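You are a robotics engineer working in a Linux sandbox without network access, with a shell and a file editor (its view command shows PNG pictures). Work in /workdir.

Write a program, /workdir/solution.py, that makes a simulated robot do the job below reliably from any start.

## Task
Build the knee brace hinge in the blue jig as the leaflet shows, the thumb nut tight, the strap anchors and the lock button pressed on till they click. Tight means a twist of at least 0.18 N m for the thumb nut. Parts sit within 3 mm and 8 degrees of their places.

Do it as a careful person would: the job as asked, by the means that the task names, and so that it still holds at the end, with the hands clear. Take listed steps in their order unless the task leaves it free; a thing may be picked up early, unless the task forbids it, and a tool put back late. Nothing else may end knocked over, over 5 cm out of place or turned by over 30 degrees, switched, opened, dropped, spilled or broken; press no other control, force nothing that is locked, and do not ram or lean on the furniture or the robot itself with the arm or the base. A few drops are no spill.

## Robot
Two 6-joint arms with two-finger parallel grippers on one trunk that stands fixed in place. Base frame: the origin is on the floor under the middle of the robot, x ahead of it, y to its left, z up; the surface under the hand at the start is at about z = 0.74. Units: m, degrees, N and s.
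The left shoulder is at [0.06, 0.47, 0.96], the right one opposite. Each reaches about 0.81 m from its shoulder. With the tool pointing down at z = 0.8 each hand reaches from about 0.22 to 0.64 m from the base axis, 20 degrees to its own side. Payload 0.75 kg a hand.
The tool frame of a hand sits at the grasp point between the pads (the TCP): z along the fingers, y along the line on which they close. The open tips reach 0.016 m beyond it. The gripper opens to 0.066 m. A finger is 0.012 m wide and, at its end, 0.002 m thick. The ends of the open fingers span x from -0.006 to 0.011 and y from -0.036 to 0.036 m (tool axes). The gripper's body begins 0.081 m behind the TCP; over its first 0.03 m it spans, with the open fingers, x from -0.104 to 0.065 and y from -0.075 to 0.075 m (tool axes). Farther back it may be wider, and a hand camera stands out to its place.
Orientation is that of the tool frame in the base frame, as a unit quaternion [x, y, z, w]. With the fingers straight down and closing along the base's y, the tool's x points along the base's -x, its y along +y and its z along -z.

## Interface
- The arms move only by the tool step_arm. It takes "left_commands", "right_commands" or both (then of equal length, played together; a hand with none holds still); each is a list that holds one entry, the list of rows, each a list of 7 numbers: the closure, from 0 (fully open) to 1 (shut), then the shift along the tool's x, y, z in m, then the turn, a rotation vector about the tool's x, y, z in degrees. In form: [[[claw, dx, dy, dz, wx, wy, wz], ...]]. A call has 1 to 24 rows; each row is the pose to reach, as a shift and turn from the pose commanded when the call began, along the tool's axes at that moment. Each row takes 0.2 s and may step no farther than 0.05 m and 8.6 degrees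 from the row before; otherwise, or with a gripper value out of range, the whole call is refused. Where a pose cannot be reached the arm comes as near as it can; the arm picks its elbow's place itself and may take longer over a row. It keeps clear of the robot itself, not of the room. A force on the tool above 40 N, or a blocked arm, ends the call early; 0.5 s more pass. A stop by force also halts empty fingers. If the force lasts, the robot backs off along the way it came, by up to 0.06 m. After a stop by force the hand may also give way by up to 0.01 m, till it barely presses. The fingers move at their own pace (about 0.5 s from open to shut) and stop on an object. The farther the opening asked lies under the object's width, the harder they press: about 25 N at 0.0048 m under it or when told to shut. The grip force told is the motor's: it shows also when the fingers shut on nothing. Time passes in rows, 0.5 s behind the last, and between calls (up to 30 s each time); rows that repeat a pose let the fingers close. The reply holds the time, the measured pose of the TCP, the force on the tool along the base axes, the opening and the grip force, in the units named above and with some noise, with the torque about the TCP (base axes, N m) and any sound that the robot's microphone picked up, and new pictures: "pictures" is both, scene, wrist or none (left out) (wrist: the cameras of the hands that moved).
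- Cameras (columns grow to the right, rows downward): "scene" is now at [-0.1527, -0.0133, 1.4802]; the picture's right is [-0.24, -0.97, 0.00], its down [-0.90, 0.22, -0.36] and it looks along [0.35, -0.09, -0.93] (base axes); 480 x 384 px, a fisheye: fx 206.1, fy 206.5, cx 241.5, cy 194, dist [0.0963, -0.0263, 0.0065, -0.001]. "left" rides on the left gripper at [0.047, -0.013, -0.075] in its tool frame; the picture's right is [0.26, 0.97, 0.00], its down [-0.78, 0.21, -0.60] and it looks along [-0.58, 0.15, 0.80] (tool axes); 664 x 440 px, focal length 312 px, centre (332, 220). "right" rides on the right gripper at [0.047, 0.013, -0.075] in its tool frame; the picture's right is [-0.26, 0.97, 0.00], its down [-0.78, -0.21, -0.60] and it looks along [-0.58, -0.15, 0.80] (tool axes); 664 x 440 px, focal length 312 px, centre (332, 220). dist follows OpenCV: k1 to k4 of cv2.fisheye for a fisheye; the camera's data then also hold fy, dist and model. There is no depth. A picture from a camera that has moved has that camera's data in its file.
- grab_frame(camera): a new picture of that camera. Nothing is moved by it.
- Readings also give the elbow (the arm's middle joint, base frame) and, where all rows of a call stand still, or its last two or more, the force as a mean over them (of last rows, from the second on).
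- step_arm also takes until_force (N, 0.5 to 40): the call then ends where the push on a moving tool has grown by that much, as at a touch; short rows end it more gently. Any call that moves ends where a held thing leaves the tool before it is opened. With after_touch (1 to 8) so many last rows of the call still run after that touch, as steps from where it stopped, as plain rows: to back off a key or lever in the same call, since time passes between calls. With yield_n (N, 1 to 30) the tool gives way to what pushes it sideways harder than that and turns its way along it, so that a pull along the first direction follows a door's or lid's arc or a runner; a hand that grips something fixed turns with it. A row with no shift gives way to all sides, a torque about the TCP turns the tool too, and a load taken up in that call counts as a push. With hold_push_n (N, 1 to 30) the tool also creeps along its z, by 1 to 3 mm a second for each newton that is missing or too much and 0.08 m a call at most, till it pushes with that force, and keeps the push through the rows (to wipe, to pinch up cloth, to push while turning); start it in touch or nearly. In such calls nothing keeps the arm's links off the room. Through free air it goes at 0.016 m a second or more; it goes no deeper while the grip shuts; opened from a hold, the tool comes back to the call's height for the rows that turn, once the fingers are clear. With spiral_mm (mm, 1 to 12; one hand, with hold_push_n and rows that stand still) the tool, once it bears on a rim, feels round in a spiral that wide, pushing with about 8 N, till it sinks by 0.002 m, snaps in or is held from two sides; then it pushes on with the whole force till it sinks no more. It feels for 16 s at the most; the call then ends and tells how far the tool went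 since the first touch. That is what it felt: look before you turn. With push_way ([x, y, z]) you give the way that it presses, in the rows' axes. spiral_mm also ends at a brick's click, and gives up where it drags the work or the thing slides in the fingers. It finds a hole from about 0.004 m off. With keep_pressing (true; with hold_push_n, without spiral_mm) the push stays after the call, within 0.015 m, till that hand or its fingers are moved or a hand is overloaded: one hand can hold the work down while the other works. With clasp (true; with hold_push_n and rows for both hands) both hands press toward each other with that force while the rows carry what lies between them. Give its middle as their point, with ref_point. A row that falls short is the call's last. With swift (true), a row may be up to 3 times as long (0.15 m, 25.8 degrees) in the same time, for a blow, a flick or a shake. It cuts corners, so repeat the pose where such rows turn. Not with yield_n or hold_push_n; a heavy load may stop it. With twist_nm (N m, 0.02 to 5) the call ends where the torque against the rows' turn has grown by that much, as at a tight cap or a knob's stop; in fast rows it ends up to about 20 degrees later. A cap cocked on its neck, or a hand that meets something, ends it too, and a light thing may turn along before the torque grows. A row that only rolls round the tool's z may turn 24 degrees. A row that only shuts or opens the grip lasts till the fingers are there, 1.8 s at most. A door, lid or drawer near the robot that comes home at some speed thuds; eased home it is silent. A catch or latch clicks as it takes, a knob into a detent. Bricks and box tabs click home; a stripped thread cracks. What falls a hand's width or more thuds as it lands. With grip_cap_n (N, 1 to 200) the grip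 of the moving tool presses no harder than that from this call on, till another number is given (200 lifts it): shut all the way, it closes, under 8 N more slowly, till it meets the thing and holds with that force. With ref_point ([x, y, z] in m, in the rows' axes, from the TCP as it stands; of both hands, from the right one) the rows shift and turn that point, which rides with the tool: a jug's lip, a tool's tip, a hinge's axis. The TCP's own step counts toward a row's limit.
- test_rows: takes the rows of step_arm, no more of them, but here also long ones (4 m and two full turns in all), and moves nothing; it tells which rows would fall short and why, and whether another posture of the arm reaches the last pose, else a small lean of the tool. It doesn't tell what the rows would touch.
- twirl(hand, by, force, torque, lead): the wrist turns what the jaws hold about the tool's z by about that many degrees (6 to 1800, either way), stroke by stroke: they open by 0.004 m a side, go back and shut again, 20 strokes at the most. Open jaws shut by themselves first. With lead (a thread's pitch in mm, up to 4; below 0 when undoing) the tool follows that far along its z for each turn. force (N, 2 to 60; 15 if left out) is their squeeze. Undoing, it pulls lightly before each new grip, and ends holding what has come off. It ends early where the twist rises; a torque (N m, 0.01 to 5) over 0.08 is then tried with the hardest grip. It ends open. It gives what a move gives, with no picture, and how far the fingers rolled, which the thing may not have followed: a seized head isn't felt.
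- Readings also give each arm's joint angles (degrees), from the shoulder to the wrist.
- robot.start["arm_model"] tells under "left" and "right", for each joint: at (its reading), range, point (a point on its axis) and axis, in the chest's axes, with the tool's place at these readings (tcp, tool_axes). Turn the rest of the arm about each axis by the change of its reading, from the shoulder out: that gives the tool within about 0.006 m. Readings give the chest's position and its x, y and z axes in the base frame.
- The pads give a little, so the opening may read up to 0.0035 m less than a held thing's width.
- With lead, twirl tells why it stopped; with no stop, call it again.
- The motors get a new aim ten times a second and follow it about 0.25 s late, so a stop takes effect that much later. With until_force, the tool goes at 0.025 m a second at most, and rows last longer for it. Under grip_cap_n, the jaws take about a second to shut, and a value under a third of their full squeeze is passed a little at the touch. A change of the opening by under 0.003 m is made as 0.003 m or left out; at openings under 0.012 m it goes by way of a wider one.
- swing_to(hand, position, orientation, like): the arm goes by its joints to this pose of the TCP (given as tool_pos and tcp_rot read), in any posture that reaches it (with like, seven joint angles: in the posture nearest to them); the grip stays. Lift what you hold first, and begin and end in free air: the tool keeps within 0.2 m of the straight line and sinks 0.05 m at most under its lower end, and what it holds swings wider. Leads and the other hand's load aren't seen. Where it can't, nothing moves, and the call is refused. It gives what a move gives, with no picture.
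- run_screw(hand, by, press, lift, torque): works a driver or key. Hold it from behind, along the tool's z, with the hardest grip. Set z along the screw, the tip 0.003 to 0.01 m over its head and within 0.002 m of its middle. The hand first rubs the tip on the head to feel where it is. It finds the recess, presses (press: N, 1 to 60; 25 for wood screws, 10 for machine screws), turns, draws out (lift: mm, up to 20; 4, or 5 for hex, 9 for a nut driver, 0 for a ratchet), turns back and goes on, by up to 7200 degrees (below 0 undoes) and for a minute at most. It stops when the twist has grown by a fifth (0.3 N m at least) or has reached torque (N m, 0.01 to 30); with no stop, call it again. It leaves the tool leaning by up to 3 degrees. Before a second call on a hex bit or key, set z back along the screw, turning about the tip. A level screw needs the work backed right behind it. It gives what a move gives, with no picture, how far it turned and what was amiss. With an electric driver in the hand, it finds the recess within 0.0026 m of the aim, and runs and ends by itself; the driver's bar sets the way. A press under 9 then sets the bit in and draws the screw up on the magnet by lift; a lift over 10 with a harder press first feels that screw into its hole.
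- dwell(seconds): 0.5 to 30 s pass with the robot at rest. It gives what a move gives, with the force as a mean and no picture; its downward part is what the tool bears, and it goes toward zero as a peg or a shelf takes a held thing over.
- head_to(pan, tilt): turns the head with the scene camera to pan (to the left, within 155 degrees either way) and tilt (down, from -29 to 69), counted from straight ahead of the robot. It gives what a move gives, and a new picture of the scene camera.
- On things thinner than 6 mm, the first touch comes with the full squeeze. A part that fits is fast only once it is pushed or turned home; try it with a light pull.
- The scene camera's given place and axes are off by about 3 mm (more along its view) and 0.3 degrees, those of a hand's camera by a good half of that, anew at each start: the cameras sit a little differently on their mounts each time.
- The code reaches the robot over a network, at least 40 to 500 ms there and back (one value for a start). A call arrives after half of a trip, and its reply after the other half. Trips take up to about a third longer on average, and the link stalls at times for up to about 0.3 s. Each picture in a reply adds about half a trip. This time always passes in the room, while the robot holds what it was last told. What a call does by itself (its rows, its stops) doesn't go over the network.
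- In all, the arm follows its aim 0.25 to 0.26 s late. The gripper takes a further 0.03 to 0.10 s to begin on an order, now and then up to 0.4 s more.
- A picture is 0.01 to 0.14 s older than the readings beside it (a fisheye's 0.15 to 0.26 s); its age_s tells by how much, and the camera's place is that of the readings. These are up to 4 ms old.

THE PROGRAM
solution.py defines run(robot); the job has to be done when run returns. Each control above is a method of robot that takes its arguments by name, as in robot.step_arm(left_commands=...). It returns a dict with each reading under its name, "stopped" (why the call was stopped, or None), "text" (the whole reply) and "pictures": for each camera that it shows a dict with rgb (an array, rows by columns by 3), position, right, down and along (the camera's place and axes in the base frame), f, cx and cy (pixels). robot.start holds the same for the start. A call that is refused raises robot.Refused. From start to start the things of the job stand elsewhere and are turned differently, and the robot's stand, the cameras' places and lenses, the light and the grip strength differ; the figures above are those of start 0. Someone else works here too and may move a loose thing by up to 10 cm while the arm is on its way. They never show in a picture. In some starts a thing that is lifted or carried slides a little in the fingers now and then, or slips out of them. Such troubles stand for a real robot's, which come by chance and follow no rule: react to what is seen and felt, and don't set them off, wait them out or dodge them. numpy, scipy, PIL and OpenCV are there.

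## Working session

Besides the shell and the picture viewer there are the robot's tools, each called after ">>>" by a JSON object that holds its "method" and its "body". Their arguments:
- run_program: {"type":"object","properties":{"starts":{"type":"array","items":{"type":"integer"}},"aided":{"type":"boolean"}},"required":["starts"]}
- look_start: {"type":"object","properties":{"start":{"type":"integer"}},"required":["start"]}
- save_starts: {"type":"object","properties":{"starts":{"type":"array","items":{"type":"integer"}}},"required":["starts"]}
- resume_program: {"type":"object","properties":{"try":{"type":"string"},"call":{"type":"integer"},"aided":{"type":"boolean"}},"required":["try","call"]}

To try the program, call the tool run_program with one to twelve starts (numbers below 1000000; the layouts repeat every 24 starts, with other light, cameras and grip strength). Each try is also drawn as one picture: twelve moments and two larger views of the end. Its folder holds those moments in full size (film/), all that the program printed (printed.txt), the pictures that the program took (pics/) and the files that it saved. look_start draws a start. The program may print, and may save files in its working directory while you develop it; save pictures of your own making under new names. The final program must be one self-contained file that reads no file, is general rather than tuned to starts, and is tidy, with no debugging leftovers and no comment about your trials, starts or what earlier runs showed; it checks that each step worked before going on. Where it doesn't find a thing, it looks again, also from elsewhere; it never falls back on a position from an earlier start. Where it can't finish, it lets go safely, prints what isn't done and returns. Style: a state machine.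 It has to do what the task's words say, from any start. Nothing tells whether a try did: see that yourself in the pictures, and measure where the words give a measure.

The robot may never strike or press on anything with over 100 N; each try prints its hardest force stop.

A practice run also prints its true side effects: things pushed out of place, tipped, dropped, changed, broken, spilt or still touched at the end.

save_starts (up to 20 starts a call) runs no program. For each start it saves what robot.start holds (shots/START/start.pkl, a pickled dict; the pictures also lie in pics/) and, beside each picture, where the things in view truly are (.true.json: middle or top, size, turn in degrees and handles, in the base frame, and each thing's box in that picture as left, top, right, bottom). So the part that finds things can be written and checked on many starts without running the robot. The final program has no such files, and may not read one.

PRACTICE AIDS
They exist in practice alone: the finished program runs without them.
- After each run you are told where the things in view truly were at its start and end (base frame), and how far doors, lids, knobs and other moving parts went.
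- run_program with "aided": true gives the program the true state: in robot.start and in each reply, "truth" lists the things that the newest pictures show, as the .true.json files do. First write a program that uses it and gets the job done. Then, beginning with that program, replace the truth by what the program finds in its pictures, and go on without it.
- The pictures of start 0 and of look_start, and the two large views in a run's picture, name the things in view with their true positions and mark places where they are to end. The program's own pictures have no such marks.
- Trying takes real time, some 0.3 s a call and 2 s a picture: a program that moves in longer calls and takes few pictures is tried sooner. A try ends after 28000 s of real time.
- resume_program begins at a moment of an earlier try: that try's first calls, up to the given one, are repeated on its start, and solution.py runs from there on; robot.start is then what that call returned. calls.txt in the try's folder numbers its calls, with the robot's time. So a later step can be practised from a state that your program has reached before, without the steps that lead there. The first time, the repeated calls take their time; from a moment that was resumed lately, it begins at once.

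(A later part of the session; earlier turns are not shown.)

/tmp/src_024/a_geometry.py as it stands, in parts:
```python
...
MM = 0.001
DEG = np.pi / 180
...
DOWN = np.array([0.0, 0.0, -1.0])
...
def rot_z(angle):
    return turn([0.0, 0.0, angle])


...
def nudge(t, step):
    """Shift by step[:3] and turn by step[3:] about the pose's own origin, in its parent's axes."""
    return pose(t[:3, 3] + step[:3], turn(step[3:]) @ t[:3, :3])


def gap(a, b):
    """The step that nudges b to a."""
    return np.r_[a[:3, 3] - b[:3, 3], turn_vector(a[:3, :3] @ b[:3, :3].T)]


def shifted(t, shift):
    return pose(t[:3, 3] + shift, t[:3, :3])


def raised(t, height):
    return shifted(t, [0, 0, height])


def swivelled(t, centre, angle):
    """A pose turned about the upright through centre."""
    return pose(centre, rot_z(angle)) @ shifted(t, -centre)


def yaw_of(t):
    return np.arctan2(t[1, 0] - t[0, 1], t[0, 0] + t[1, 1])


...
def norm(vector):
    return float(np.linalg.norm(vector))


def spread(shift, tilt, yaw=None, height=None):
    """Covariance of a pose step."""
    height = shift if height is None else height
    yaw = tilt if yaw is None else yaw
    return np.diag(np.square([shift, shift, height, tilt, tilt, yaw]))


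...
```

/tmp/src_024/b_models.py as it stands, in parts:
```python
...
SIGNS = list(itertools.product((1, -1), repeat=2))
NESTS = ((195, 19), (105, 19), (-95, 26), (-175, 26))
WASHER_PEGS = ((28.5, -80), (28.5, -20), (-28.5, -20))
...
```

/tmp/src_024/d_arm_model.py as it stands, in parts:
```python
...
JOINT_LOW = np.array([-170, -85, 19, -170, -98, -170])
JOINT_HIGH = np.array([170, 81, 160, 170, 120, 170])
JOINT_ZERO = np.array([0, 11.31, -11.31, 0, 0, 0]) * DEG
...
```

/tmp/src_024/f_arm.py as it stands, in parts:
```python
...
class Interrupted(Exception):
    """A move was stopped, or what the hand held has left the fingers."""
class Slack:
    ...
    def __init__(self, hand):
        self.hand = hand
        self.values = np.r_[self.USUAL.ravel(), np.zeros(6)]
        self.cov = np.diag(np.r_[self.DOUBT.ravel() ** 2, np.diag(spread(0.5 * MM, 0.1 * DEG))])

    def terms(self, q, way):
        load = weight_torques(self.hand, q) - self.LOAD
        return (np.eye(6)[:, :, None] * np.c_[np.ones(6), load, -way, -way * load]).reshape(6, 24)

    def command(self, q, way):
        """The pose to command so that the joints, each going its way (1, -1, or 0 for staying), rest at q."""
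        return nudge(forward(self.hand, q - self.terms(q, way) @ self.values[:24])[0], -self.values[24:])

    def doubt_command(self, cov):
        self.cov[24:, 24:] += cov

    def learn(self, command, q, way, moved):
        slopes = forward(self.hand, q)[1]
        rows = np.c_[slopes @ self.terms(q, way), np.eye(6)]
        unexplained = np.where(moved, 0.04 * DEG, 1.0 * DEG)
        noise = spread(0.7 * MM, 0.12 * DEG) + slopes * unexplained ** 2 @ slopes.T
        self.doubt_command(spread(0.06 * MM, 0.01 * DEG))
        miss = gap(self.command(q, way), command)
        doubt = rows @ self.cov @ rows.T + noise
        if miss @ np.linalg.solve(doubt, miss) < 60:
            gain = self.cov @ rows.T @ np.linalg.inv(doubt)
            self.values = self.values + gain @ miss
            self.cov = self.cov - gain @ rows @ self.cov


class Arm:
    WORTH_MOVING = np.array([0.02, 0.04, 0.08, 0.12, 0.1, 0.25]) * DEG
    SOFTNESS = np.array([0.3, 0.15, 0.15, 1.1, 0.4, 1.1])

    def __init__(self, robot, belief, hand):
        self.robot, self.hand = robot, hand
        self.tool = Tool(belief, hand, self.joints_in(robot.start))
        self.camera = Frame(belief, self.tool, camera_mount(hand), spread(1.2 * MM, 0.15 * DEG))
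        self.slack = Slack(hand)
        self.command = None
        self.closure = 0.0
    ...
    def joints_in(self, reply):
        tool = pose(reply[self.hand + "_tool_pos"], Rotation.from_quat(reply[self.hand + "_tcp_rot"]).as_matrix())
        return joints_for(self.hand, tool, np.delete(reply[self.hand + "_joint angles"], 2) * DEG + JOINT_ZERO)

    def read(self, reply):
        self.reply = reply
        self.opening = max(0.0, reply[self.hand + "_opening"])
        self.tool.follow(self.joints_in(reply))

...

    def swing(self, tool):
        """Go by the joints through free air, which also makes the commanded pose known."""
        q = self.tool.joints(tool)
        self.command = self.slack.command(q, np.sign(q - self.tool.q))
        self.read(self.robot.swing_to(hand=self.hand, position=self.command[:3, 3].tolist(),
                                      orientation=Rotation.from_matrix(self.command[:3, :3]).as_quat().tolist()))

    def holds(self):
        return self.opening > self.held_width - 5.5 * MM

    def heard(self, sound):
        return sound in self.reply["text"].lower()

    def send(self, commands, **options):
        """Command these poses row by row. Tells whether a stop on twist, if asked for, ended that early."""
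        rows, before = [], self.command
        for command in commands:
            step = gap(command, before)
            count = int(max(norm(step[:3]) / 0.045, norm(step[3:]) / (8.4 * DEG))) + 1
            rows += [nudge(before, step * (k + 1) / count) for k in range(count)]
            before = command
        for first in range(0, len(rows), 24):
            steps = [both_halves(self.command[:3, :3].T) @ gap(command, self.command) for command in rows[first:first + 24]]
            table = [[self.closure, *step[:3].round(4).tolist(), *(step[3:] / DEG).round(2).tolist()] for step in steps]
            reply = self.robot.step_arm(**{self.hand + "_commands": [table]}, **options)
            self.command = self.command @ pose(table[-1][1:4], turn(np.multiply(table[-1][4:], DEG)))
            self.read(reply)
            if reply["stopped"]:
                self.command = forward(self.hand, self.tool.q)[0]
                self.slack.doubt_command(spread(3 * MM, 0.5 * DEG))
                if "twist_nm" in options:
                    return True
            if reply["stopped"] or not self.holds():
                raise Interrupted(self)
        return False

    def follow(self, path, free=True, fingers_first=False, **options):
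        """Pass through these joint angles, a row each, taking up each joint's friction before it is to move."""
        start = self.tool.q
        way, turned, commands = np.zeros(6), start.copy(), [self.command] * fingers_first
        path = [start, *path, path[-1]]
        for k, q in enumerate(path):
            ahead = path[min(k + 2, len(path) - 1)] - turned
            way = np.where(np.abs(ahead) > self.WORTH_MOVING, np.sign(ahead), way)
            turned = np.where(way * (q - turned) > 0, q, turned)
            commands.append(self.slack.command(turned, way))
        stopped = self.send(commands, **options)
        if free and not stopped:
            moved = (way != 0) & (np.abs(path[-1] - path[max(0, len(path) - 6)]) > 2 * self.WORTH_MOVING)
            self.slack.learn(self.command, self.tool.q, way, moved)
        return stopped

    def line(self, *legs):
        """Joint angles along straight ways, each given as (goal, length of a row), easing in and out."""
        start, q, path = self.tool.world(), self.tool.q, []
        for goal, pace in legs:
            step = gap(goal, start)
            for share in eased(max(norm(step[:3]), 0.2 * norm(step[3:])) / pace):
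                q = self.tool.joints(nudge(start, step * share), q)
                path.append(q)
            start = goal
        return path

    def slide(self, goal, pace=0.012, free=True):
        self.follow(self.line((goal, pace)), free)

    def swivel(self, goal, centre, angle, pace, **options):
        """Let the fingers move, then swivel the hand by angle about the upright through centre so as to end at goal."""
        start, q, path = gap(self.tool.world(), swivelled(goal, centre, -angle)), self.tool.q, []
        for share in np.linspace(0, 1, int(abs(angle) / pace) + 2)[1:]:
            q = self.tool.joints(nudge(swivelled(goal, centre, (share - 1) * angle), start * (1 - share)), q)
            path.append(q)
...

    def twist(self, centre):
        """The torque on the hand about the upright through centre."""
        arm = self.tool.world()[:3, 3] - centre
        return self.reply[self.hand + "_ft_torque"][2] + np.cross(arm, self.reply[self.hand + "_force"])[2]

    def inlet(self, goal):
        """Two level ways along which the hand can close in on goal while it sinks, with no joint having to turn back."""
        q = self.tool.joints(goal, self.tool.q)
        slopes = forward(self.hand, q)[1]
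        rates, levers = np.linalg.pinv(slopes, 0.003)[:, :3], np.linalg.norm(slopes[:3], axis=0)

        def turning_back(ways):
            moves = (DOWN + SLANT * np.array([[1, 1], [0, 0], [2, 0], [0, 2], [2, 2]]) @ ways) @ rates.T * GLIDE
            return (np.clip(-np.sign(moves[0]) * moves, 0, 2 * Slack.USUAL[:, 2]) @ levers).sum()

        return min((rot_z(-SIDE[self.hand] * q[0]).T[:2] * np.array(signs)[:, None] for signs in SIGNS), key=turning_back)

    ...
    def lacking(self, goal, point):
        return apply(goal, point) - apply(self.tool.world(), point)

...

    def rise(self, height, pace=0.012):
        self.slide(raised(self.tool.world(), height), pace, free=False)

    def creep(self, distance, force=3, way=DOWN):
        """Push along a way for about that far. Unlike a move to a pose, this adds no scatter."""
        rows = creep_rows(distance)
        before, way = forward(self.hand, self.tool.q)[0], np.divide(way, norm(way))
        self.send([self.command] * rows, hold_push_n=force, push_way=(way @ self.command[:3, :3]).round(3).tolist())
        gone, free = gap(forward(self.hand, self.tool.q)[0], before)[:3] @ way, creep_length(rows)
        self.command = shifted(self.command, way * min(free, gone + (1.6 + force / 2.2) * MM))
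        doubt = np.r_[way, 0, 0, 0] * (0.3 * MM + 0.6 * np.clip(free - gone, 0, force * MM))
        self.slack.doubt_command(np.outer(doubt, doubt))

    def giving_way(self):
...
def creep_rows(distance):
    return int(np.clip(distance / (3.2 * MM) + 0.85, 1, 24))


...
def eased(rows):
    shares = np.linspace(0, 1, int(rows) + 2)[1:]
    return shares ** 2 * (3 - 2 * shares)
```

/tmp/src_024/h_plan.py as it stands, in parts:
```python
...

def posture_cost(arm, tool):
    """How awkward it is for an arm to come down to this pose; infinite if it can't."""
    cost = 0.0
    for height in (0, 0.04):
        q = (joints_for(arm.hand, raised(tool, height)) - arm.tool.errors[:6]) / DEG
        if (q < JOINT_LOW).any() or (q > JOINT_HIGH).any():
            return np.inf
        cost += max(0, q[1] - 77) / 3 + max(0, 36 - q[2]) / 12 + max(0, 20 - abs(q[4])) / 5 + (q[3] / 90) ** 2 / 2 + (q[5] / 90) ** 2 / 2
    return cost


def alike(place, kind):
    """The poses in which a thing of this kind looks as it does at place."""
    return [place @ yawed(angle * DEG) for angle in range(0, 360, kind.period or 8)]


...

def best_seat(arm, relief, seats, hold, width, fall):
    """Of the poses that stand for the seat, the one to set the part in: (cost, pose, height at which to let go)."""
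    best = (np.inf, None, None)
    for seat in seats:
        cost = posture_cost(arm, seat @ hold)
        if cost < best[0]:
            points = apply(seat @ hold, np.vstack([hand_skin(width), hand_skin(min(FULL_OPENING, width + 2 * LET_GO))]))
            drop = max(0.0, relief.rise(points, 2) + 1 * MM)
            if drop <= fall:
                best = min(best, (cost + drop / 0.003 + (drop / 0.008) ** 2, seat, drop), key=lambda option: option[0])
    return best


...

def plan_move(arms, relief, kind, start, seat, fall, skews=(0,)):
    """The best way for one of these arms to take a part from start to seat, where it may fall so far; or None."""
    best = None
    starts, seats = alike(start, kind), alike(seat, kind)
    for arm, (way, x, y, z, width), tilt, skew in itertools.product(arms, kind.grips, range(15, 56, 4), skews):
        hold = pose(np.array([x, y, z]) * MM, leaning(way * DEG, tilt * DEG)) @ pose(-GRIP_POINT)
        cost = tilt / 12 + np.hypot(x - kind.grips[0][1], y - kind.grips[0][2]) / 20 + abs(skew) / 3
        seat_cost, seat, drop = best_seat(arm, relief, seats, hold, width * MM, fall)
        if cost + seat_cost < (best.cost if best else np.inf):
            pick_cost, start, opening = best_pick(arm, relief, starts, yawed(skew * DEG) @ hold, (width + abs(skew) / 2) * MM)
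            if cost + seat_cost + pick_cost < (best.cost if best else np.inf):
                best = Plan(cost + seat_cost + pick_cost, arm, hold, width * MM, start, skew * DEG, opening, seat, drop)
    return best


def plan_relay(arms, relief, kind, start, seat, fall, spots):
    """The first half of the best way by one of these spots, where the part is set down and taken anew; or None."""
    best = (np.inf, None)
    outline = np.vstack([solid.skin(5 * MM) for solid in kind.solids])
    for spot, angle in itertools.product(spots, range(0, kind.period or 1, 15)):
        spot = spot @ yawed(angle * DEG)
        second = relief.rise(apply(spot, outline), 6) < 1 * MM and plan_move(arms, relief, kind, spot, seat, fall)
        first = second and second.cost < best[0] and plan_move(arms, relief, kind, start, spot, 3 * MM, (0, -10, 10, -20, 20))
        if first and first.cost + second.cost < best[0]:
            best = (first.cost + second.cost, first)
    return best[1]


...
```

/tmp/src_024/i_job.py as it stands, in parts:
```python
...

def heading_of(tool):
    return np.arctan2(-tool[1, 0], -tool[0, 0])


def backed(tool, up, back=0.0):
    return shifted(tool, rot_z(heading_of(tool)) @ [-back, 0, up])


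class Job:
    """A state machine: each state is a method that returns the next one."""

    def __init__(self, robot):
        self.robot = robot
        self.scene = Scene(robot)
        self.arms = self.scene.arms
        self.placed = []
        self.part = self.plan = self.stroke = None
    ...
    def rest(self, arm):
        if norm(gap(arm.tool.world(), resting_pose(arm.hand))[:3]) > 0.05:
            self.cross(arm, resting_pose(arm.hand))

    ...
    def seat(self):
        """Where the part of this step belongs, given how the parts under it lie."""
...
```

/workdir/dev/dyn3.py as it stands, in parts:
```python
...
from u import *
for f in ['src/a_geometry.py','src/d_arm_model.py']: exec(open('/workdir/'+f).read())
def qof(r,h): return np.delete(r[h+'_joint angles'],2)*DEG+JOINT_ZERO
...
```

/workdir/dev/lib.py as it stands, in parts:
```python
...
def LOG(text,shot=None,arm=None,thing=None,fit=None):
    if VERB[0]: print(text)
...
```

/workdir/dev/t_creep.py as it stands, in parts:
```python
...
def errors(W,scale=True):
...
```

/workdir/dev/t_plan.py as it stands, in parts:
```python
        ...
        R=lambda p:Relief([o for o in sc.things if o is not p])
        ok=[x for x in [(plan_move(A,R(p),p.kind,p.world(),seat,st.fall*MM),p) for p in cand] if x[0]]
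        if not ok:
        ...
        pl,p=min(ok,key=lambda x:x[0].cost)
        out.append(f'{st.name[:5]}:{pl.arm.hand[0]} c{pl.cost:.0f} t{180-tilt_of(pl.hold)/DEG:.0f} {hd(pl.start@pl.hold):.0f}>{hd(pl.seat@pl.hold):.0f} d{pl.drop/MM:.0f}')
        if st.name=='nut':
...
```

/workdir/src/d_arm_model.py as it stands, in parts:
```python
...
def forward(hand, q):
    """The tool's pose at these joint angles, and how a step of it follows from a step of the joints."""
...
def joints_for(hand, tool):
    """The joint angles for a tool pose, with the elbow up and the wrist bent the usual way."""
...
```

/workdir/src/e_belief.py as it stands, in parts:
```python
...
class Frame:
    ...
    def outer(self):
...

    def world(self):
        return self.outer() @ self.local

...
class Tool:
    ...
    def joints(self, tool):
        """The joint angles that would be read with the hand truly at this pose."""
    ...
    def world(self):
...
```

```bash
cd /workdir; cat dev/sub.py; python3 - <<'E'
import sys; sys.path.insert(0,'dev')
def sub(f,a,b):
    s=open(f).read(); assert s.count(a)==1,(f,a,s.count(a)); open(f,'w').write(s.replace(a,b))
def between(f,a,b,new):
    s=open(f).read(); i=s.index(a); j=s.index(b,i); open(f,'w').write(s[:i]+new+s[j:])
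f='src/f_arm.py'
sub(f,"self.values = np.r_[self.USUAL.ravel(), np.zeros(6)]","self.values = self.USUAL.ravel()")
sub(f,"return nudge(forward(self.hand, q - self.terms(q, way) @ self.values[:24])[0], -self.values[24:])","return forward(self.hand, q - self.terms(q, way) @ self.values)[0]")
between(f,"    def learn(self","\n\nclass Arm",'''    def learn(self, command, q, way, moved):
        """Learn from where the joints have come to rest. Gives the pose that they show to be commanded."""
        slopes = forward(self.hand, q)[1]
        rows = np.c_[slopes @ self.terms(q, way), np.eye(6)]
        unexplained = np.where(moved, 0.04 * DEG, 1.0 * DEG)
        noise = spread(0.7 * MM, 0.12 * DEG) + slopes * unexplained ** 2 @ slopes.T
        miss = gap(self.command(q, way), command)
        self.doubt_command(spread(0.06 * MM, 0.01 * DEG))
        if miss @ np.linalg.solve(rows @ self.cov @ rows.T + noise, miss) > 40:
            LOG(f"    heal {self.hand} {(miss / ([MM] * 3 + [DEG] * 3)).round(1)}")
            self.doubt_command(np.outer(miss, miss) + spread(1 * MM, 0.1 * DEG))
        gain = self.cov @ rows.T @ np.linalg.inv(rows @ self.cov @ rows.T + noise)
        self.cov = self.cov - gain @ rows @ self.cov
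        self.values = self.values + gain[:24] @ miss
        return nudge(command, gain[24:] @ miss)
''')
sub(f,"        return joints_for(self.hand, tool, np.delete(reply[self.hand + \"_joint angles\"], 2) * DEG + JOINT_ZERO)","        return joints_for(self.hand, tool)")
between(f,"    def swing(self","    def holds(self",'''    def swing(self, tool):
        """Go by the joints through free air, which also makes the commanded pose and the wrist's posture known."""
        q = self.tool.joints(tool)
        self.command = self.slack.command(q, np.sign(q - self.tool.q))
        self.read(self.robot.swing_to(hand=self.hand, position=self.command[:3, 3].tolist(),
                                      orientation=Rotation.from_matrix(self.command[:3, :3]).as_quat().tolist(),
                                      like=np.insert((q - JOINT_ZERO) / DEG, 2, 0).round(1).tolist()))

    def flipped(self):
        return self.reply[self.hand + "_joint angles"][5] < 5

''')
sub(f,'"""Command these poses row by row. Tells whether a stop on twist, if asked for, ended that early."""','"""Command these poses row by row."""')
sub(f,'''                self.slack.doubt_command(spread(3 * MM, 0.5 * DEG))
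                if "twist_nm" in options:
                    return True
            if reply["stopped"] or not self.holds():
                raise Interrupted(self)
        return False
''','''                self.slack.doubt_command(spread(5 * MM, 0.7 * DEG))
            if reply["stopped"] or not self.holds():
                raise Interrupted(self)
''')
sub(f,'''        stopped = self.send(commands, **options)
        if free and not stopped:''','''        self.send(commands, **options)
        if free:''')
sub(f,'''            self.slack.learn(self.command, self.tool.q, way, moved)
        return stopped
''','''            self.command = self.slack.learn(self.command, self.tool.q, way, moved)
''')
between(f,"    def line(self","    def twist(self",'''    def line(self, *legs):
        """Joint angles along straight ways, each given as (goal, length of a row), easing in and out."""
        start, path = self.tool.world(), []
        for goal, pace in legs:
            step = gap(goal, start)
            path += [self.tool.joints(nudge(start, step * share)) for share in eased(max(norm(step[:3]), 0.2 * norm(step[3:])) / pace)]
            start = goal
        return path

    def slide(self, goal, pace=0.012, free=True):
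        self.follow(self.line((goal, pace)), free)

    def swivel(self, goal, centre, angle, **options):
        """Swivel the hand by angle about the upright through centre so as to end at goal."""
        start = gap(self.tool.world(), swivelled(goal, centre, -angle))
        shares = np.linspace(0, 1, int(abs(angle) / (7.6 * DEG)) + 2)[1:]
        self.follow([self.tool.joints(nudge(swivelled(goal, centre, (share - 1) * angle), start * (1 - share))) for share in shares], **options)

''')
sub(f,"q = self.tool.joints(goal, self.tool.q)","q = self.tool.joints(goal)")
sub(f,'''        start = self.tool.q
        end = self.tool.joints(goal, start * [1, 1, 1, 0.5, 1, 0.5])
''','''        start, end = self.tool.q, self.tool.joints(goal)
''')
between(f,"    def rise(self","        self.send([self.command] * rows",'''    def rise(self, height, pace=0.012):
        goal = raised(self.tool.world(), height)
        for _ in range(3):
            self.slide(goal, pace)
            if self.lacking(goal, np.zeros(3))[2] < 6 * MM:
                break

    def creep(self, distance, force=3, way=DOWN):
        """Push along a way for about that far. Unlike a move to a pose, this adds no scatter."""
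        rows, before = creep_rows(distance), forward(self.hand, self.tool.q)[0]
        way = gap(forward(self.hand, self.tool.joints(shifted(self.tool.world(), way / norm(way) * 5 * MM)))[0], before)[:3]
        way /= norm(way)
''')
f='src/b_models.py'
sub(f,"NESTS = ((195, 19), (105, 19), (-95, 26), (-175, 26))","NESTS = ((105, 19), (195, 19), (-95, 26), (-175, 26))")

f='src/a_geometry.py'
sub(f,'''def yaw_of(t):''','''def heading_of(tool):
    return np.arctan2(-tool[1, 0], -tool[0, 0])


def backed(tool, up, back=0.0):
    """A hand's pose, raised and drawn back from where it is heading."""
    return shifted(tool, rot_z(heading_of(tool)) @ [-back, 0, up])


def yaw_of(t):''')

f='src/h_plan.py'
between(f,"def posture_cost","def alike",'''def posture_cost(arm, tool, depth=0.0):
    """How awkward it is for an arm to come to this pose, the last depth of the way straight down; infinite if it can't.

    An elbow that has to bend on that last way sticks at first, which takes the hand out of line.
    """
    postures = []
    for up, back in ((0, 0), (depth / 2, 0), (depth, 0), (depth + 0.025, 0), (depth + 0.05, 0.035)):
        postures.append((joints_for(arm.hand, backed(tool, up, back)) - arm.tool.errors[:6]) / DEG)
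        if (postures[-1] < JOINT_LOW).any() or (postures[-1] > JOINT_HIGH).any():
            return np.inf
    _, lift, elbow, roll, bend, spin = np.transpose(postures)
    near_limits = np.maximum(0, [(lift - 77) / 1.5, (38 - elbow) / 6, (25 - bend) / 2.5]).sum(0)
    return np.mean(near_limits + (roll / 90) ** 2 + (spin / 90) ** 2) + 4 * (elbow[:3].max() - elbow[2])


''')
sub(f,"def best_seat(arm, relief, seats, hold, width, fall):","def best_seat(arm, relief, seats, hold, width, step):")
sub(f,"cost = posture_cost(arm, seat @ hold)","cost = posture_cost(arm, seat @ hold, step.gate * MM)")
sub(f,"if drop <= fall:","if drop <= step.fall * MM:")
sub(f,'''def plan_move(arms, relief, kind, start, seat, fall, skews=(0,)):
    """The best way for one of these arms to take a part from start to seat, where it may fall so far; or None."""''','''def plan_move(arms, relief, kind, start, seat, step, skews=(0,)):
    """The best way for one of these arms to take a part from start to the seat of a step; or None."""''')
sub(f,"best_seat(arm, relief, seats, hold, width * MM, fall)","best_seat(arm, relief, seats, hold, width * MM, step)")
sub(f,"def plan_relay(arms, relief, kind, start, seat, fall, spots):","def plan_relay(arms, relief, kind, start, seat, step, spots):")
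sub(f,"plan_move(arms, relief, kind, spot, seat, fall)","plan_move(arms, relief, kind, spot, seat, step)")
sub(f,"plan_move(arms, relief, kind, start, spot, 3 * MM, (0, -10, 10, -20, 20))","plan_move(arms, relief, kind, start, spot, step._replace(gate=0, fall=3), (0, -10, 10, -20, 20))")
f='dev/t_plan.py'
s=open(f).read().replace("st.fall*MM","st").replace("d{pl.drop/MM:.0f}')","d{pl.drop/MM:.0f} e{joints_for(pl.arm.hand,pl.seat@pl.hold)[2]/DEG:.0f} w{joints_for(pl.arm.hand,pl.start@pl.hold)[4]/DEG:.0f}')"); open(f,'w').write(s)
f='src/i_job.py'
between(f,"def heading_of","class Job","")
E
cat dev/lib.py; (python3 dev/t_plan.py 0 0 1 2 3 4 5 6 7 8 9 > /tmp/p1.txt 2>&1 &  python3 dev/t_plan.py 0 10 11 12 13 14 15 16 17 18 19 > /tmp/p2.txt 2>&1; wait); cat /tmp/p1.txt /tmp/p2.txt
```

```text
def sub(f,a,b):
    s=open('/workdir/src/'+f).read(); assert s.count(a)>=1,(f,a); open('/workdir/src/'+f,'w').write(s.replace(a,b))
def between(f,a,b,new):
    s=open('/workdir/src/'+f).read(); i=s.index(a); j=s.index(b,i) if b else len(s); open('/workdir/src/'+f,'w').write(s[:i]+new+s[j:])
import sys,glob,os,time; sys.path.insert(0,'/workdir/dev')
from u import *
from mont import mont
VERB=[0]; IMS=[]
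def overlay(shot,sc,arm,thing,fit,scale=1):
    im=cv2.resize(np.clip(shot.image[...,::-1]*215,0,255).astype(np.uint8),None,fx=scale,fy=scale,interpolation=cv2.INTER_CUBIC)
    th=[(thing.kind.solids,fit.place)]+[(s,inverse(arm.camera.local)@p) for s,p in arm.fingers()]+[([prism('table',oblong(3000,3000),900,910,False)],np.eye(4))]
    e=Sketch(shot,th).edges(3)
    for p in shot.project(apply(fit.place,e.point)): cv2.circle(im,tuple(np.rint(((p+.5)*scale-.5)*16).astype(int)),10,(0,0,255),-1,cv2.LINE_AA,4)
    return im
def LOG(text,shot=None,arm=None,thing=None,fit=None):
    if VERB[0]: print(text)
    if VERB[0]>1 and shot is not None: IMS.append(overlay(shot,None,arm,thing,fit))
for f in sorted(glob.glob('/workdir/src/[a-y]_*.py')): exec(compile(open(f).read(),f,'exec'))
class Fake:
    def __init__(s,start): s.start=start
def truth(s):
    out=[]
    for f in glob.glob(f'/workdir/shots/{s}/pics/*.true.json'):
        for t in json.load(open(f))['things']:
            if not any(t['name']==o['name'] and norm(np.subtract(t['centre'],o['centre']))<.005 for o in out): out.append(t)
    return out
0 6 [0.586 0.016] -1 | cuff:l c7 t15 -22>-1 d0 e26 w15 | cuff:l c5 t15 -20>-1 d0 e47 w16 | cuff:r c8 t19 18>-1 d0 e21 w20 | cuff:r c3 t15 4>-1 d0 e41 w23 | pad:l c7 t39 19>-9 d1 e27 w30 | hub:l c6 t43 -30>-31 d0 e47 w25 | washe:l c7 t39 -74>-41 d6 e42 w28 | thigh:l c7 t35 -92>-91 d0 e43 w42 | washe:l c7 t39 -26>-41 d6 e42 w27 | calf :r c7 t39 88>89 d3 e39 w38 | washe:l c8 t39 -26>-41 d6 e42 w27 | plate:r c11 t47 16>17 d0 e31 w32 | green:l c6 t39 -82>-41 d1 e52 w28 | red p:l c7 t43 -42>-65 d3 e45 w26 | nut:r c6 t43 -8>44 d0 e36 w25 | stroke l t45 80 | relay:r c14 t47 sk20 | butto:l c5 t31 -77>-1 d0 e34 w26 | press l t27 h-31 0.1s | ancho:l c3 t23 11>-1 d0 e41 w27 | press l t19 h-31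 0.1s | ? | ancho:l c2 t15 0>-1 d0 e52 w46 | press l t15 h-31 0.1s | ? | ancho:r c5 t27 0>-1 d0 e30 w26 | press r t27 h44 0.1s | ? | ancho:r c3 t15 0>-1 d0 e41 w46 | press r t15 h29 0.1s
1 6 [0.586 0.01 ] -1 | cuff:l c6 t15 -2>-1 d0 e31 w19 | cuff:l c4 t15 -3>-1 d0 e51 w18 | cuff:r c6 t31 177>-1 d0 e39 w83 | cuff:r c4 t15 7>-1 d0 e43 w17 | pad:l c8 t43 5>-9 d4 e30 w28 | hub:l c6 t47 -32>-25 d0 e47 w34 | washe:l c7 t39 -72>-41 d6 e40 w25 | thigh:l c8 t35 -90>-91 d0 e42 w39 | washe:l c7 t39 -80>-41 d6 e40 w27 | calf :r c7 t39 90>89 d3 e40 w38 | washe:l c8 t39 -88>-41 d6 e40 w28 | plate:r c9 t43 60>59 d0 e34 w26 | green:l c6 t39 -80>-41 d1 e51 w25 | red p:l c7 t39 -48>-57 d4 e41 w26 | nut:r c6 t43 -23>44 d0 e39 w36 | stroke l t45 80 | ? | relay:r c1 t15 sk0 | butto:l c5 t35 -105>-1 d0 e37 w45 | press l t27 h-31 0.1s | ancho:l c3 t23 -12>-1 d0 e39 w23 | press l t19 h-31 0.1s | ? | ancho:l c2 t15 0>-1 d0 e51 w46 | press l t15 h-31 0.1s | ? | ancho:r c4 t27 0>-1 d0 e33 w26 | press r t23 h29 0.1s | ? | ancho:r c3 t15 0>-1 d0 e43 w46 | press r t15 h29 0.1s
2 6 [0.595 0.008] 0 | cuff:l c6 t27 -149>0 d0 e40 w70 | cuff:l c4 t15 -13>0 d0 e48 w19 | cuff:r c7 t31 177>0 d0 e36 w87 | cuff:r c5 t15 24>0 d0 e39 w17 | pad:l c10 t43 -42>-16 d7 e31 w26 | hub:l c6 t43 -23>-36 d0 e42 w31 | washe:l c7 t43 -72>-32 d6 e40 w28 | thigh:l c7 t35 -90>-90 d0 e39 w42 | washe:l c7 t43 -24>-48 d6 e41 w28 | calf :r c7 t39 90>90 d1 e34 w42 | washe:l c8 t39 -80>-40 d6 e35 w25 | plate:r c9 t47 60>60 d0 e36 w31 | green:l c6 t39 -72>-40 d1 e47 w26 | red p:l c6 t43 -72>-64 d3 e39 w26 | nut:r c6 t43 -28>45 d0 e36 w49 | stroke l t45 72 | relay:r c6 t43 sk0 | butto:l c5 t35 -75>0 d0 e32 w26 | press l t31 h-30 0.1s | ? | ancho:l c3 t27 0>0 d0 e40 w26 | press l t23 h-30 0.1s | ? | ancho:l c2 t15 0>0 d0 e48 w46 | press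 l t15 h-30 0.1s | ? | ancho:r c5 t27 0>0 d0 e30 w26 | press r t27 h30 0.1s | ? | ancho:r c3 t15 0>0 d0 e38 w46 | press r t15 h30 0.1s
3 6 [0.589 0.01 ] -1 | cuff:l c6 t15 0>-1 d0 e29 w20 | cuff:NONE | cuff:r c10 t39 21>-1 d0 e47 w25 | cuff:r c3 t15 7>-1 d0 e42 w21 | pad:l c9 t43 57>-9 d4 e28 w67 | hub:l c6 t43 -30>-37 d0 e45 w27 | washe:l c6 t39 -68>-41 d6 e39 w28 | thigh:l c7 t35 -94>-91 d0 e40 w45 | washe:l c7 t39 -76>-41 d6 e39 w28 | calf :r c7 t39 86>89 d3 e39 w37 | washe:l c7 t39 -84>-41 d6 e39 w27 | plate:r c10 t47 56>59 d0 e39 w32 | green:l c6 t39 -76>-41 d1 e50 w25 | red p:l c7 t39 -60>-57 d4 e40 w27 | nut:r c6 t43 82>44 d0 e37 w61 | stroke l t45 72 | relay:r c2 t15 sk0 | butto:l c5 t35 -79>-1 d0 e36 w27 | press l t31 h-31 0.1s | ? | ancho:l c3 t23 0>-1 d0 e37 w32 | press l t23 h-31 0.1s | ? | ancho:l c2 t15 0>-1 d0 e50 w46 | press l t15 h-31 0.1s | ? | ancho:r c5 t27 0>-1 d0 e32 w26 | press r t27 h29 0.1s | ? | ancho:r c3 t15 0>-1 d0 e42 w46 | press r t15 h29 0.1s
4 6 [0.586 0.011] 0 | cuff:l c5 t15 23>0 d0 e32 w21 | cuff:l c3 t15 -5>0 d0 e52 w21 | cuff:NONE | cuff:r c5 t15 -7>0 d0 e42 w16 | pad:l c8 t39 -35>-16 d6 e31 w28 | hub:l c7 t47 -53>-18 d0 e44 w52 | washe:l c7 t39 -72>-40 d6 e40 w29 | thigh:l c7 t35 -90>-90 d0 e44 w39 | washe:l c7 t39 -80>-40 d6 e40 w29 | calf :r c7 t39 90>90 d1 e38 w38 | washe:l c7 t39 -88>-40 d6 e40 w29 | plate:r c9 t47 60>60 d0 e39 w32 | green:l c6 t39 -40>-40 d1 e51 w27 | red p:l c6 t43 -80>-64 d3 e44 w28 | nut:r c5 t43 44>45 d0 e38 w32 | stroke l t45 80 | relay:r c2 t15 sk0 | butto:l c5 t35 -90>0 d0 e37 w35 | press l t27 h-45 0.1s | ? | ancho:l c3 t23 0>0 d0 e39 w32 | press l t19 h-30 0.1s | ? | ancho:l c2 t15 0>0 d0 e52 w46 | press l t15 h-30 0.1s | ? | ancho:r c4 t27 0>0 d0 e33 w26 | press r t27 h30 0.1s | ? | ancho:r c3 t15 0>0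 d0 e42 w46 | press r t15 h30 0.1s
5 6 [0.589 0.013] -1 | cuff:l c6 t15 4>-1 d0 e30 w20 | cuff:l c6 t15 -4>-1 d0 e46 w15 | cuff:r c9 t39 28>-1 d0 e46 w25 | cuff:r c3 t15 14>-1 d0 e41 w22 | pad:l c8 t43 -51>-9 d4 e30 w37 | hub:l c6 t43 -9>-43 d0 e46 w26 | washe:l c6 t39 -62>-41 d6 e40 w26 | thigh:l c7 t35 -88>-91 d0 e41 w41 | washe:l c7 t39 -70>-41 d6 e40 w24 | calf :r c9 t47 92>89 d2 e43 w39 | washe:l c7 t39 -22>-41 d6 e40 w30 | plate:r c8 t47 62>59 d0 e38 w30 | green:l c6 t39 -38>-41 d1 e50 w27 | red p:l c7 t39 -62>-57 d4 e41 w28 | nut:r c6 t43 64>44 d0 e36 w43 | stroke l t45 80 | relay:r c6 t43 sk0 | butto:l c5 t35 -103>-1 d0 e37 w48 | press l t27 h-31 0.1s | ? | ancho:l c3 t23 0>-1 d0 e38 w32 | press l t19 h-31 0.1s | ? | ancho:l c2 t15 0>-1 d0 e50 w46 | press l t15 h-31 0.1s | ? | ancho:r c5 t27 0>-1 d0 e30 w26 | press r t27 h29 0.1s | ? | ancho:r c3 t15 0>-1 d0 e41 w46 | press r t15 h29 0.1s
6 5 [0.592 0.01 ] -1 | cuff:l c7 t15 -2>-1 d0 e27 w18 | cuff:l c5 t15 15>-1 d0 e49 w15 | cuff:r c7 t31 -145>-1 d0 e37 w80 | cuff:r c3 t15 0>-1 d0 e41 w23 | pad:l c9 t43 20>-9 d2 e27 w30 | hub:l c7 t43 -35>-37 d0 e44 w30 | washe:l c7 t39 -72>-41 d6 e37 w27 | thigh:l c8 t35 -90>-91 d0 e39 w40 | washe:l c7 t39 -24>-41 d6 e38 w28 | calf :r c7 t39 90>89 d1 e37 w41 | washe:l c8 t39 -24>-41 d6 e38 w28 | plate:r c9 t47 60>59 d0 e37 w30 | green:l c6 t39 -80>-41 d1 e49 w26 | red p:l c7 t39 -72>-57 d4 e39 w26 | nut:r c5 t43 3>44 d0 e36 w27 | stroke l t45 72 | relay:r c1 t15 sk0 | butto:l c5 t35 -105>-1 d0 e35 w47 | press l t31 h-31 0.1s | ? | ancho:l c3 t27 0>-1 d0 e42 w26 | press l t23 h-31 0.1s | ? | ancho:l c2 t15 0>-1 d0 e48 w46 | press l t15 h-31 0.1s | ? | ancho:r c5 t27 0>-1 d0 e30 w26 | press r t27 h29 0.1s | ? | ancho:r c3 t15 0>-1 d0 e40 w46 | press r t15 h29 0.1s
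7 6 [0.601 0.01 ] -1 | cuff:l c7 t23 -179>-1 d0 e37 w73 | cuff:l c3 t15 6>-1 d0 e45 w21 | cuff:NONE | cuff:r c5 t15 0>-1 d0 e36 w17 | pad:l c10 t43 -79>-17 d7 e30 w63 | hub:l c6 t47 4>-25 d0 e42 w24 | washe:l c7 t43 -78>-33 d6 e39 w29 | thigh:l c8 t43 -88>-91 d0 e37 w41 | washe:l c7 t43 -78>-41 d6 e40 w25 | calf :r c8 t43 92>89 d2 e35 w35 | washe:l c8 t43 -126>-41 d6 e40 w67 | plate:r c10 t47 62>59 d0 e33 w33 | green:l c6 t39 -78>-41 d1 e45 w26 | red p:l c7 t43 -46>-57 d4 e41 w26 | nut:r c7 t47 13>44 d0 e39 w20 | stroke l t45 64 | relay:r c2 t23 sk0 | butto:l c6 t39 -118>-1 d0 e36 w59 | press l t31 h-31 0.1s | ? | ancho:l c3 t27 0>-1 d0 e38 w26 | press l t23 h-31 0.1s | ? | ancho:l c2 t15 0>-1 d0 e45 w46 | press l t15 h-31 0.1s | ? | ancho:r c6 t27 0>-1 d0 e25 w26 | press r t27 h29 0.1s | ? | ancho:r c3 t19 0>-1 d0 e43 w39 | press r t15 h29 0.1s
8 5 [0.592 0.004] -1 | cuff:l c6 t27 -178>-1 d0 e40 w72 | cuff:l c4 t15 17>-1 d0 e47 w17 | cuff:r c7 t27 174>-1 d0 e39 w74 | cuff:r c4 t15 22>-1 d0 e42 w19 | pad:l c10 t43 13>-17 d8 e32 w28 | hub:l c6 t43 -33>-43 d0 e42 w30 | washe:l c7 t43 -71>-33 d6 e40 w29 | thigh:l c7 t39 -89>-91 d1 e38 w42 | washe:l c7 t43 -23>-49 d6 e41 w30 | calf :r c7 t39 91>89 d1 e39 w42 | washe:l c8 t39 -31>-41 d6 e35 w25 | plate:r c8 t43 61>59 d0 e34 w27 | green:l c5 t39 -47>-41 d1 e47 w26 | red p:l c6 t43 -55>-65 d3 e39 w26 | nut:r c6 t43 106>44 d0 e38 w74 | stroke l t45 72 | relay:r c2 t23 sk0 | butto:l c5 t39 -104>-1 d0 e37 w51 | press l t31 h-31 0.1s | ? | ancho:l c3 t27 0>-1 d0 e40 w26 | press l t23 h-31 0.1s | ? | ancho:l c2 t15 0>-1 d0 e47 w46 | press l t15 h-31 0.1s | ? | ancho:r c4 t27 0>-1 d0 e33 w26 | press r t27 h29 0.1s | ? | ancho:r c3 t15 0>-1 d0 e42 w46 | press r t15 h29 0.1s
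9 6 [0.586 0.013] -1 | cuff:l c5 t15 7>-1 d0 e32 w23 | cuff:l c5 t15 11>-1 d0 e52 w17 | cuff:NONE | cuff:r c5 t15 20>-1 d0 e42 w16 | pad:l c7 t39 -1>-9 d1 e25 w26 | hub:l c6 t43 -35>-31 d0 e46 w37 | washe:l c6 t39 -63>-41 d6 e41 w29 | thigh:l c7 t35 -89>-91 d0 e42 w41 | washe:l c7 t39 -31>-41 d6 e41 w25 | calf :r c7 t43 91>89 d2 e42 w39 | washe:l c7 t39 -79>-41 d6 e41 w25 | plate:r c9 t47 61>59 d0 e39 w31 | green:l c5 t39 -71>-41 d1 e51 w26 | red p:l c7 t43 -47>-57 d4 e48 w27 | nut:r c5 t43 21>44 d0 e37 w23 | stroke l t45 80 | relay:r c2 t27 sk0 | butto:l c5 t35 -119>-1 d0 e38 w66 | press l t27 h-31 0.1s | ? | ancho:l c3 t23 0>-1 d0 e40 w32 | press l t19 h-31 0.1s | ? | ancho:l c2 t15 0>-1 d0 e51 w46 | press l t15 h-31 0.1s | ? | ancho:r c5 t27 0>-1 d0 e32 w26 | press r t27 h44 0.1s | ? | ancho:r c3 t15 0>-1 d0 e42 w46 | press r t15 h29 0.1s
10 6 [0.586 0.007] -1 | cuff:l c6 t15 10>-1 d0 e29 w21 | cuff:l c4 t15 9>-1 d0 e50 w17 | cuff:r c8 t19 4>-1 d0 e27 w16 | cuff:r c5 t15 -1>-1 d0 e44 w15 | pad:l c9 t43 17>-9 d4 e28 w29 | hub:l c8 t51 -32>-1 d0 e28 w26 | washe:l c7 t39 -69>-41 d6 e39 w25 | thigh:l c7 t35 -95>-91 d0 e41 w46 | washe:l c7 t39 -77>-41 d6 e39 w27 | calf :r c7 t43 85>89 d2 e43 w34 | washe:l c8 t39 -85>-41 d6 e39 w27 | plate:r c10 t47 13>17 d0 e35 w33 | green:l c6 t39 -37>-41 d1 e50 w27 | red p:l c7 t43 -85>-65 d3 e42 w29 | nut:r c5 t43 -28>44 d0 e40 w45 | stroke l t45 72 | relay:r c2 t15 sk0 | butto:l c5 t35 -20>-1 d0 e36 w28 | press l t31 h-31 0.1s | ? | ancho:l c3 t23 0>-1 d0 e38 w32 | press l t23 h-31 0.1s | ? | ancho:l c2 t15 0>-1 d0 e50 w46 | press l t15 h-31 0.1s | ? | ancho:r c4 t27 0>-1 d0 e35 w26 | press r t23 h29 0.1s | ? | ancho:r c3 t15 0>-1 d0 e44 w46 | press r t15 h29 0.1s
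11 6 [0.59  0.061] -1 | cuff:l c4 t15 15>-1 d0 e40 w19 | cuff:l c6 t15 -4>-1 d0 e54 w15 | cuff:r c9 t47 156>-1 d0 e34 w94 | cuff:r c6 t15 -2>-1 d0 e29 w22 | pad:l c3 t35 -5>-9 d0 e40 w30 | hub:l c6 t43 -26>-19 d0 e55 w31 | washe:l c7 t35 -65>-41 d6 e49 w26 | thigh:l c8 t35 -91>-91 d0 e48 w43 | washe:l c7 t35 -73>-41 d6 e49 w26 | calf :r c9 t43 89>89 d5 e38 w35 | washe:l c8 t35 -25>-41 d6 e49 w26 | plate:l c7 t43 -61>-61 d0 e53 w29 | green:l c6 t31 -57>-41 d1 e53 w26 | red p:l c6 t35 -57>-57 d3 e50 w26 | nut:r c11 t51 39>44 d0 e27 w17 | stroke l t40 96 | ? | relay:r c3 t19 sk0 | butto:l c3 t23 -46>-1 d0 e38 w27 | press l t23 h-31 0.1s | ancho:l c3 t15 10>-1 d0 e40 w34 | press l t15 h-31 0.1s | ? | ancho:l c2 t15 0>-1 d0 e59 w46 | press l t15 h-16 0.1s | ? | ancho:r c12 t51 0>-1 d0 e38 w21 | press r t35 h44 0.1s | ? | ancho:r c4 t23 0>-1 d0 e37 w32 | press r t19 h29 0.1s
12 6 [0.589 0.013] -1 | cuff:l c6 t15 -7>-1 d0 e30 w19 | cuff:l c4 t15 2>-1 d0 e50 w18 | cuff:r c6 t31 -11>-1 d0 e37 w23 | cuff:r c5 t15 11>-1 d0 e41 w17 | pad:l c8 t43 4>-9 d4 e30 w27 | hub:l c6 t43 -27>-37 d0 e46 w25 | washe:l c7 t39 -72>-41 d6 e40 w27 | thigh:l c8 t35 -90>-91 d0 e41 w41 | washe:l c7 t39 -24>-41 d6 e40 w26 | calf :r c9 t47 90>89 d2 e43 w36 | washe:l c8 t39 -24>-41 d6 e40 w27 | plate:r c9 t47 60>59 d0 e38 w29 | green:l c6 t39 -80>-41 d1 e50 w27 | red p:l c7 t39 -48>-57 d4 e41 w25 | nut:r c6 t43 67>44 d0 e36 w49 | stroke l t45 80 | relay:r c2 t15 sk0 | butto:l c5 t35 -120>-1 d0 e37 w62 | press l t27 h-31 0.1s | ancho:l c3 t23 -5>-1 d0 e38 w23 | press l t19 h-31 0.1s | ? | ancho:l c2 t15 0>-1 d0 e50 w46 | press l t15 h-31 0.1s | ? | ancho:r c5 t27 0>-1 d0 e30 w26 | press r t27 h29 0.1s | ? | ancho:r c3 t15 0>-1 d0 e41 w46 | press r t15 h29 0.1s
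13 6 [0.58  0.017] 0 | cuff:l c4 t15 15>0 d0 e37 w22 | cuff:l c5 t15 0>0 d0 e51 w16 | cuff:r c9 t19 5>0 d0 e25 w16 | cuff:r c4 t15 -14>0 d0 e43 w19 | pad:l c7 t39 -41>-8 d1 e29 w26 | hub:l c5 t43 -26>-30 d0 e49 w27 | washe:l c7 t39 -74>-40 d6 e45 w27 | thigh:l c7 t35 -92>-90 d0 e48 w42 | washe:l c7 t35 -74>-40 d6 e39 w27 | calf :r c7 t43 88>90 d2 e42 w36 | washe:l c8 t35 -82>-40 d6 e39 w26 | plate:r c10 t47 58>60 d0 e40 w30 | green:l c6 t35 -74>-40 d1 e49 w26 | red p:l c6 t39 -74>-64 d3 e43 w26 | nut:r c5 t43 56>45 d0 e39 w40 | stroke l t45 88 | relay:r c2 t15 sk0 | butto:l c5 t31 -107>0 d0 e37 w49 | press l t27 h-30 0.1s | ? | ancho:l c3 t19 0>0 d0 e38 w39 | press l t19 h-30 0.1s | ? | ancho:l c2 t15 0>0 d0 e56 w46 | press l t15 h-30 0.1s | ? | ancho:r c4 t27 0>0 d0 e33 w26 | press r t27 h30 0.1s | ? | ancho:r c3 t15 0>0 d0 e43 w46 | press r t15 h30 0.1s
14 6 [0.586 0.007] -1 | cuff:l c5 t15 -4>-1 d0 e29 w20 | cuff:l c5 t15 3>-1 d0 e45 w16 | cuff:r c7 t23 165>-1 d0 e34 w70 | cuff:r c4 t15 11>-1 d0 e44 w20 | pad:l c9 t43 9>-9 d4 e28 w26 | hub:l c5 t43 -22>-37 d0 e45 w30 | washe:l c7 t39 -69>-41 d6 e39 w26 | thigh:l c7 t35 -95>-91 d0 e41 w46 | washe:l c7 t39 -77>-41 d6 e39 w28 | calf :r c7 t43 85>89 d2 e43 w35 | washe:l c8 t39 -85>-41 d6 e39 w27 | plate:r c10 t43 13>17 d0 e29 w27 | green:l c6 t39 -37>-41 d1 e50 w27 | red p:l c7 t43 -37>-65 d3 e42 w30 | nut:r c6 t43 47>44 d0 e40 w26 | stroke l t45 72 | relay:r c2 t27 sk0 | butto:l c5 t35 -125>-1 d0 e36 w68 | press l t31 h-31 0.1s | ? | ancho:l c3 t23 0>-1 d0 e38 w32 | press l t23 h-31 0.1s | ? | ancho:l c2 t15 0>-1 d0 e50 w46 | press l t15 h-31 0.1s | ? | ancho:r c4 t27 0>-1 d0 e35 w26 | press r t23 h29 0.1s | ? | ancho:r c3 t15 0>-1 d0 e44 w46 | press r t15 h29 0.1s
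15 6 [0.583 0.004] -1 | cuff:l c5 t15 5>-1 d0 e30 w22 | cuff:l c3 t15 -38>-1 d0 e51 w22 | cuff:r c8 t19 11>-1 d0 e30 w16 | cuff:r c5 t15 1>-1 d0 e46 w15 | pad:l c8 t43 -31>-9 d4 e28 w27 | hub:l c6 t47 -19>-19 d0 e43 w26 | washe:l c7 t39 -68>-41 d6 e39 w28 | thigh:l c7 t35 -86>-91 d0 e42 w37 | washe:l c7 t39 -28>-41 d6 e39 w25 | calf :r c8 t43 94>89 d2 e45 w42 | washe:l c7 t39 -28>-41 d6 e39 w25 | plate:r c7 t43 64>59 d0 e38 w27 | green:l c6 t39 -76>-41 d1 e50 w27 | red p:l c6 t43 -44>-65 d3 e42 w26 | nut:r c5 t43 45>44 d0 e42 w31 | stroke l t45 72 | relay:r c7 t47 sk0 | butto:l c5 t35 -11>-1 d0 e36 w36 | press l t31 h-31 0.1s | ? | ancho:l c3 t23 0>-1 d0 e38 w32 | press l t19 h-31 0.1s | ? | ancho:l c2 t15 0>-1 d0 e51 w46 | press l t15 h-31 0.1s | ? | ancho:r c4 t27 0>-1 d0 e37 w26 | press r t23 h29 0.1s | ? | ancho:r c3 t15 0>-1 d0 e46 w46 | press r t15 h29 0.1s
16 6 [0.592 0.011] 0 | cuff:l c7 t15 -2>0 d0 e28 w18 | cuff:NONE | cuff:r c10 t39 6>0 d0 e46 w27 | cuff:r c5 t15 -3>0 d0 e39 w17 | pad:l c9 t43 8>-16 d7 e34 w27 | hub:l c6 t43 -33>-36 d0 e44 w27 | washe:l c7 t39 -64>-40 d6 e38 w27 | thigh:l c7 t35 -90>-90 d0 e41 w42 | washe:l c7 t39 -72>-40 d6 e38 w25 | calf :r c7 t43 90>90 d2 e37 w38 | washe:l c7 t39 -24>-40 d6 e38 w29 | plate:r c9 t47 60>60 d0 e37 w30 | green:l c6 t39 -40>-40 d1 e49 w27 | red p:l c6 t43 -40>-64 d3 e41 w29 | nut:r c5 t43 45>45 d0 e36 w30 | stroke l t45 72 | relay:r c3 t23 sk0 | butto:l c5 t31 -30>0 d0 e28 w26 | press l t31 h-30 0.1s | ? | ancho:l c3 t27 0>0 d0 e43 w26 | press l t23 h-30 0.1s | ? | ancho:l c2 t15 0>0 d0 e50 w46 | press l t15 h-30 0.1s | ? | ancho:r c5 t27 0>0 d0 e30 w26 | press r t27 h30 0.1s | ? | ancho:r c3 t15 0>0 d0 e39 w46 | press r t15 h30 0.1s
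17 5 [0.595 0.008] 0 | cuff:l c6 t27 -173>0 d0 e40 w72 | cuff:NONE | cuff:r c6 t31 -16>0 d0 e36 w26 | cuff:r c4 t15 -1>0 d0 e39 w19 | pad:l c9 t43 -31>-16 d7 e31 w26 | hub:l c6 t43 -23>-36 d0 e42 w25 | washe:l c7 t43 -71>-32 d6 e40 w27 | thigh:l c7 t39 -89>-90 d1 e39 w44 | washe:l c7 t43 -23>-48 d6 e41 w26 | calf :r c9 t43 91>90 d5 e43 w41 | washe:l c8 t43 17>-48 d6 e41 w68 | plate:r c9 t47 61>60 d0 e36 w29 | green:l c6 t39 -39>-40 d1 e47 w25 | red p:l c6 t43 -39>-64 d3 e39 w28 | nut:r c6 t43 60>45 d0 e36 w48 | stroke l t45 72 | relay:r c3 t27 sk0 | butto:l c6 t39 -119>0 d0 e37 w67 | press l t31 h-30 0.1s | ancho:l c4 t27 6>0 d0 e40 w24 | press l t23 h-30 0.1s | ? | ancho:l c2 t15 0>0 d0 e48 w46 | press l t15 h-30 0.1s | ? | ancho:r c5 t27 0>0 d0 e30 w26 | press r t27 h30 0.1s | ? | ancho:r c3 t15 0>0 d0 e38 w46 | press r t15 h30 0.1s
18 6 [0.586 0.013] -1 | cuff:l c6 t23 -174>-1 d0 e40 w66 | cuff:l c5 t15 -14>-1 d0 e52 w16 | cuff:NONE | cuff:r c4 t15 7>-1 d0 e42 w18 | pad:l c8 t39 -40>-9 d1 e25 w27 | hub:l c6 t43 -32>-55 d0 e44 w30 | washe:l c6 t39 -63>-41 d6 e41 w26 | thigh:l c7 t35 -89>-91 d0 e42 w42 | washe:l c7 t39 -71>-41 d6 e41 w25 | calf :r c9 t39 91>89 d5 e47 w42 | washe:l c7 t39 -79>-41 d6 e41 w25 | plate:r c8 t47 61>59 d0 e39 w29 | green:l c6 t39 -39>-41 d1 e51 w26 | red p:l c7 t39 -63>-57 d4 e42 w27 | nut:r c9 t51 1>14 d0 e35 w20 | stroke l t45 80 | relay:r c2 t19 sk0 | butto:l c5 t35 -119>-1 d0 e38 w65 | press l t27 h-31 0.1s | ? | ancho:l c3 t23 0>-1 d0 e40 w32 | press l t19 h-31 0.1s | ? | ancho:l c2 t15 0>-1 d0 e51 w46 | press l t15 h-31 0.1s | ? | ancho:r c5 t27 0>-1 d0 e32 w26 | press r t27 h44 0.1s | ? | ancho:r c3 t15 0>-1 d0 e42 w46 | press r t15 h29 0.1s
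19 6 [0.589 0.022] -1 | cuff:l c5 t15 26>-1 d0 e34 w22 | cuff:l c3 t15 -1>-1 d0 e52 w20 | cuff:r c7 t35 174>-1 d0 e38 w88 | cuff:r c4 t15 4>-1 d0 e38 w19 | pad:l c6 t39 10>-9 d1 e29 w26 | hub:l c7 t51 -27>-13 d0 e47 w26 | washe:l c6 t39 -61>-41 d6 e43 w28 | thigh:l c7 t35 -87>-91 d0 e42 w39 | washe:l c7 t39 -29>-41 d6 e43 w26 | calf :r c7 t43 93>89 d2 e39 w41 | washe:l c7 t39 -29>-41 d6 e43 w25 | plate:r c9 t47 63>59 d0 e34 w31 | green:l c6 t39 -45>-41 d1 e53 w25 | red p:l c7 t39 -61>-57 d4 e44 w30 | nut:r c7 t47 97>44 d0 e39 w66 | stroke l t45 80 | relay:r c2 t15 sk0 | butto:l c4 t31 -27>-1 d0 e35 w29 | press l t27 h-31 0.1s | ? | ancho:l c3 t23 0>-1 d0 e41 w32 | press l t19 h-31 0.1s | ? | ancho:l c2 t15 0>-1 d0 e52 w46 | press l t15 h-31 0.1s | ? | ancho:r c6 t27 0>-1 d0 e26 w26 | press r t27 h44 0.1s | ? | ancho:r c3 t15 0>-1 d0 e38 w46 | press r t15 h29 0.1s
```

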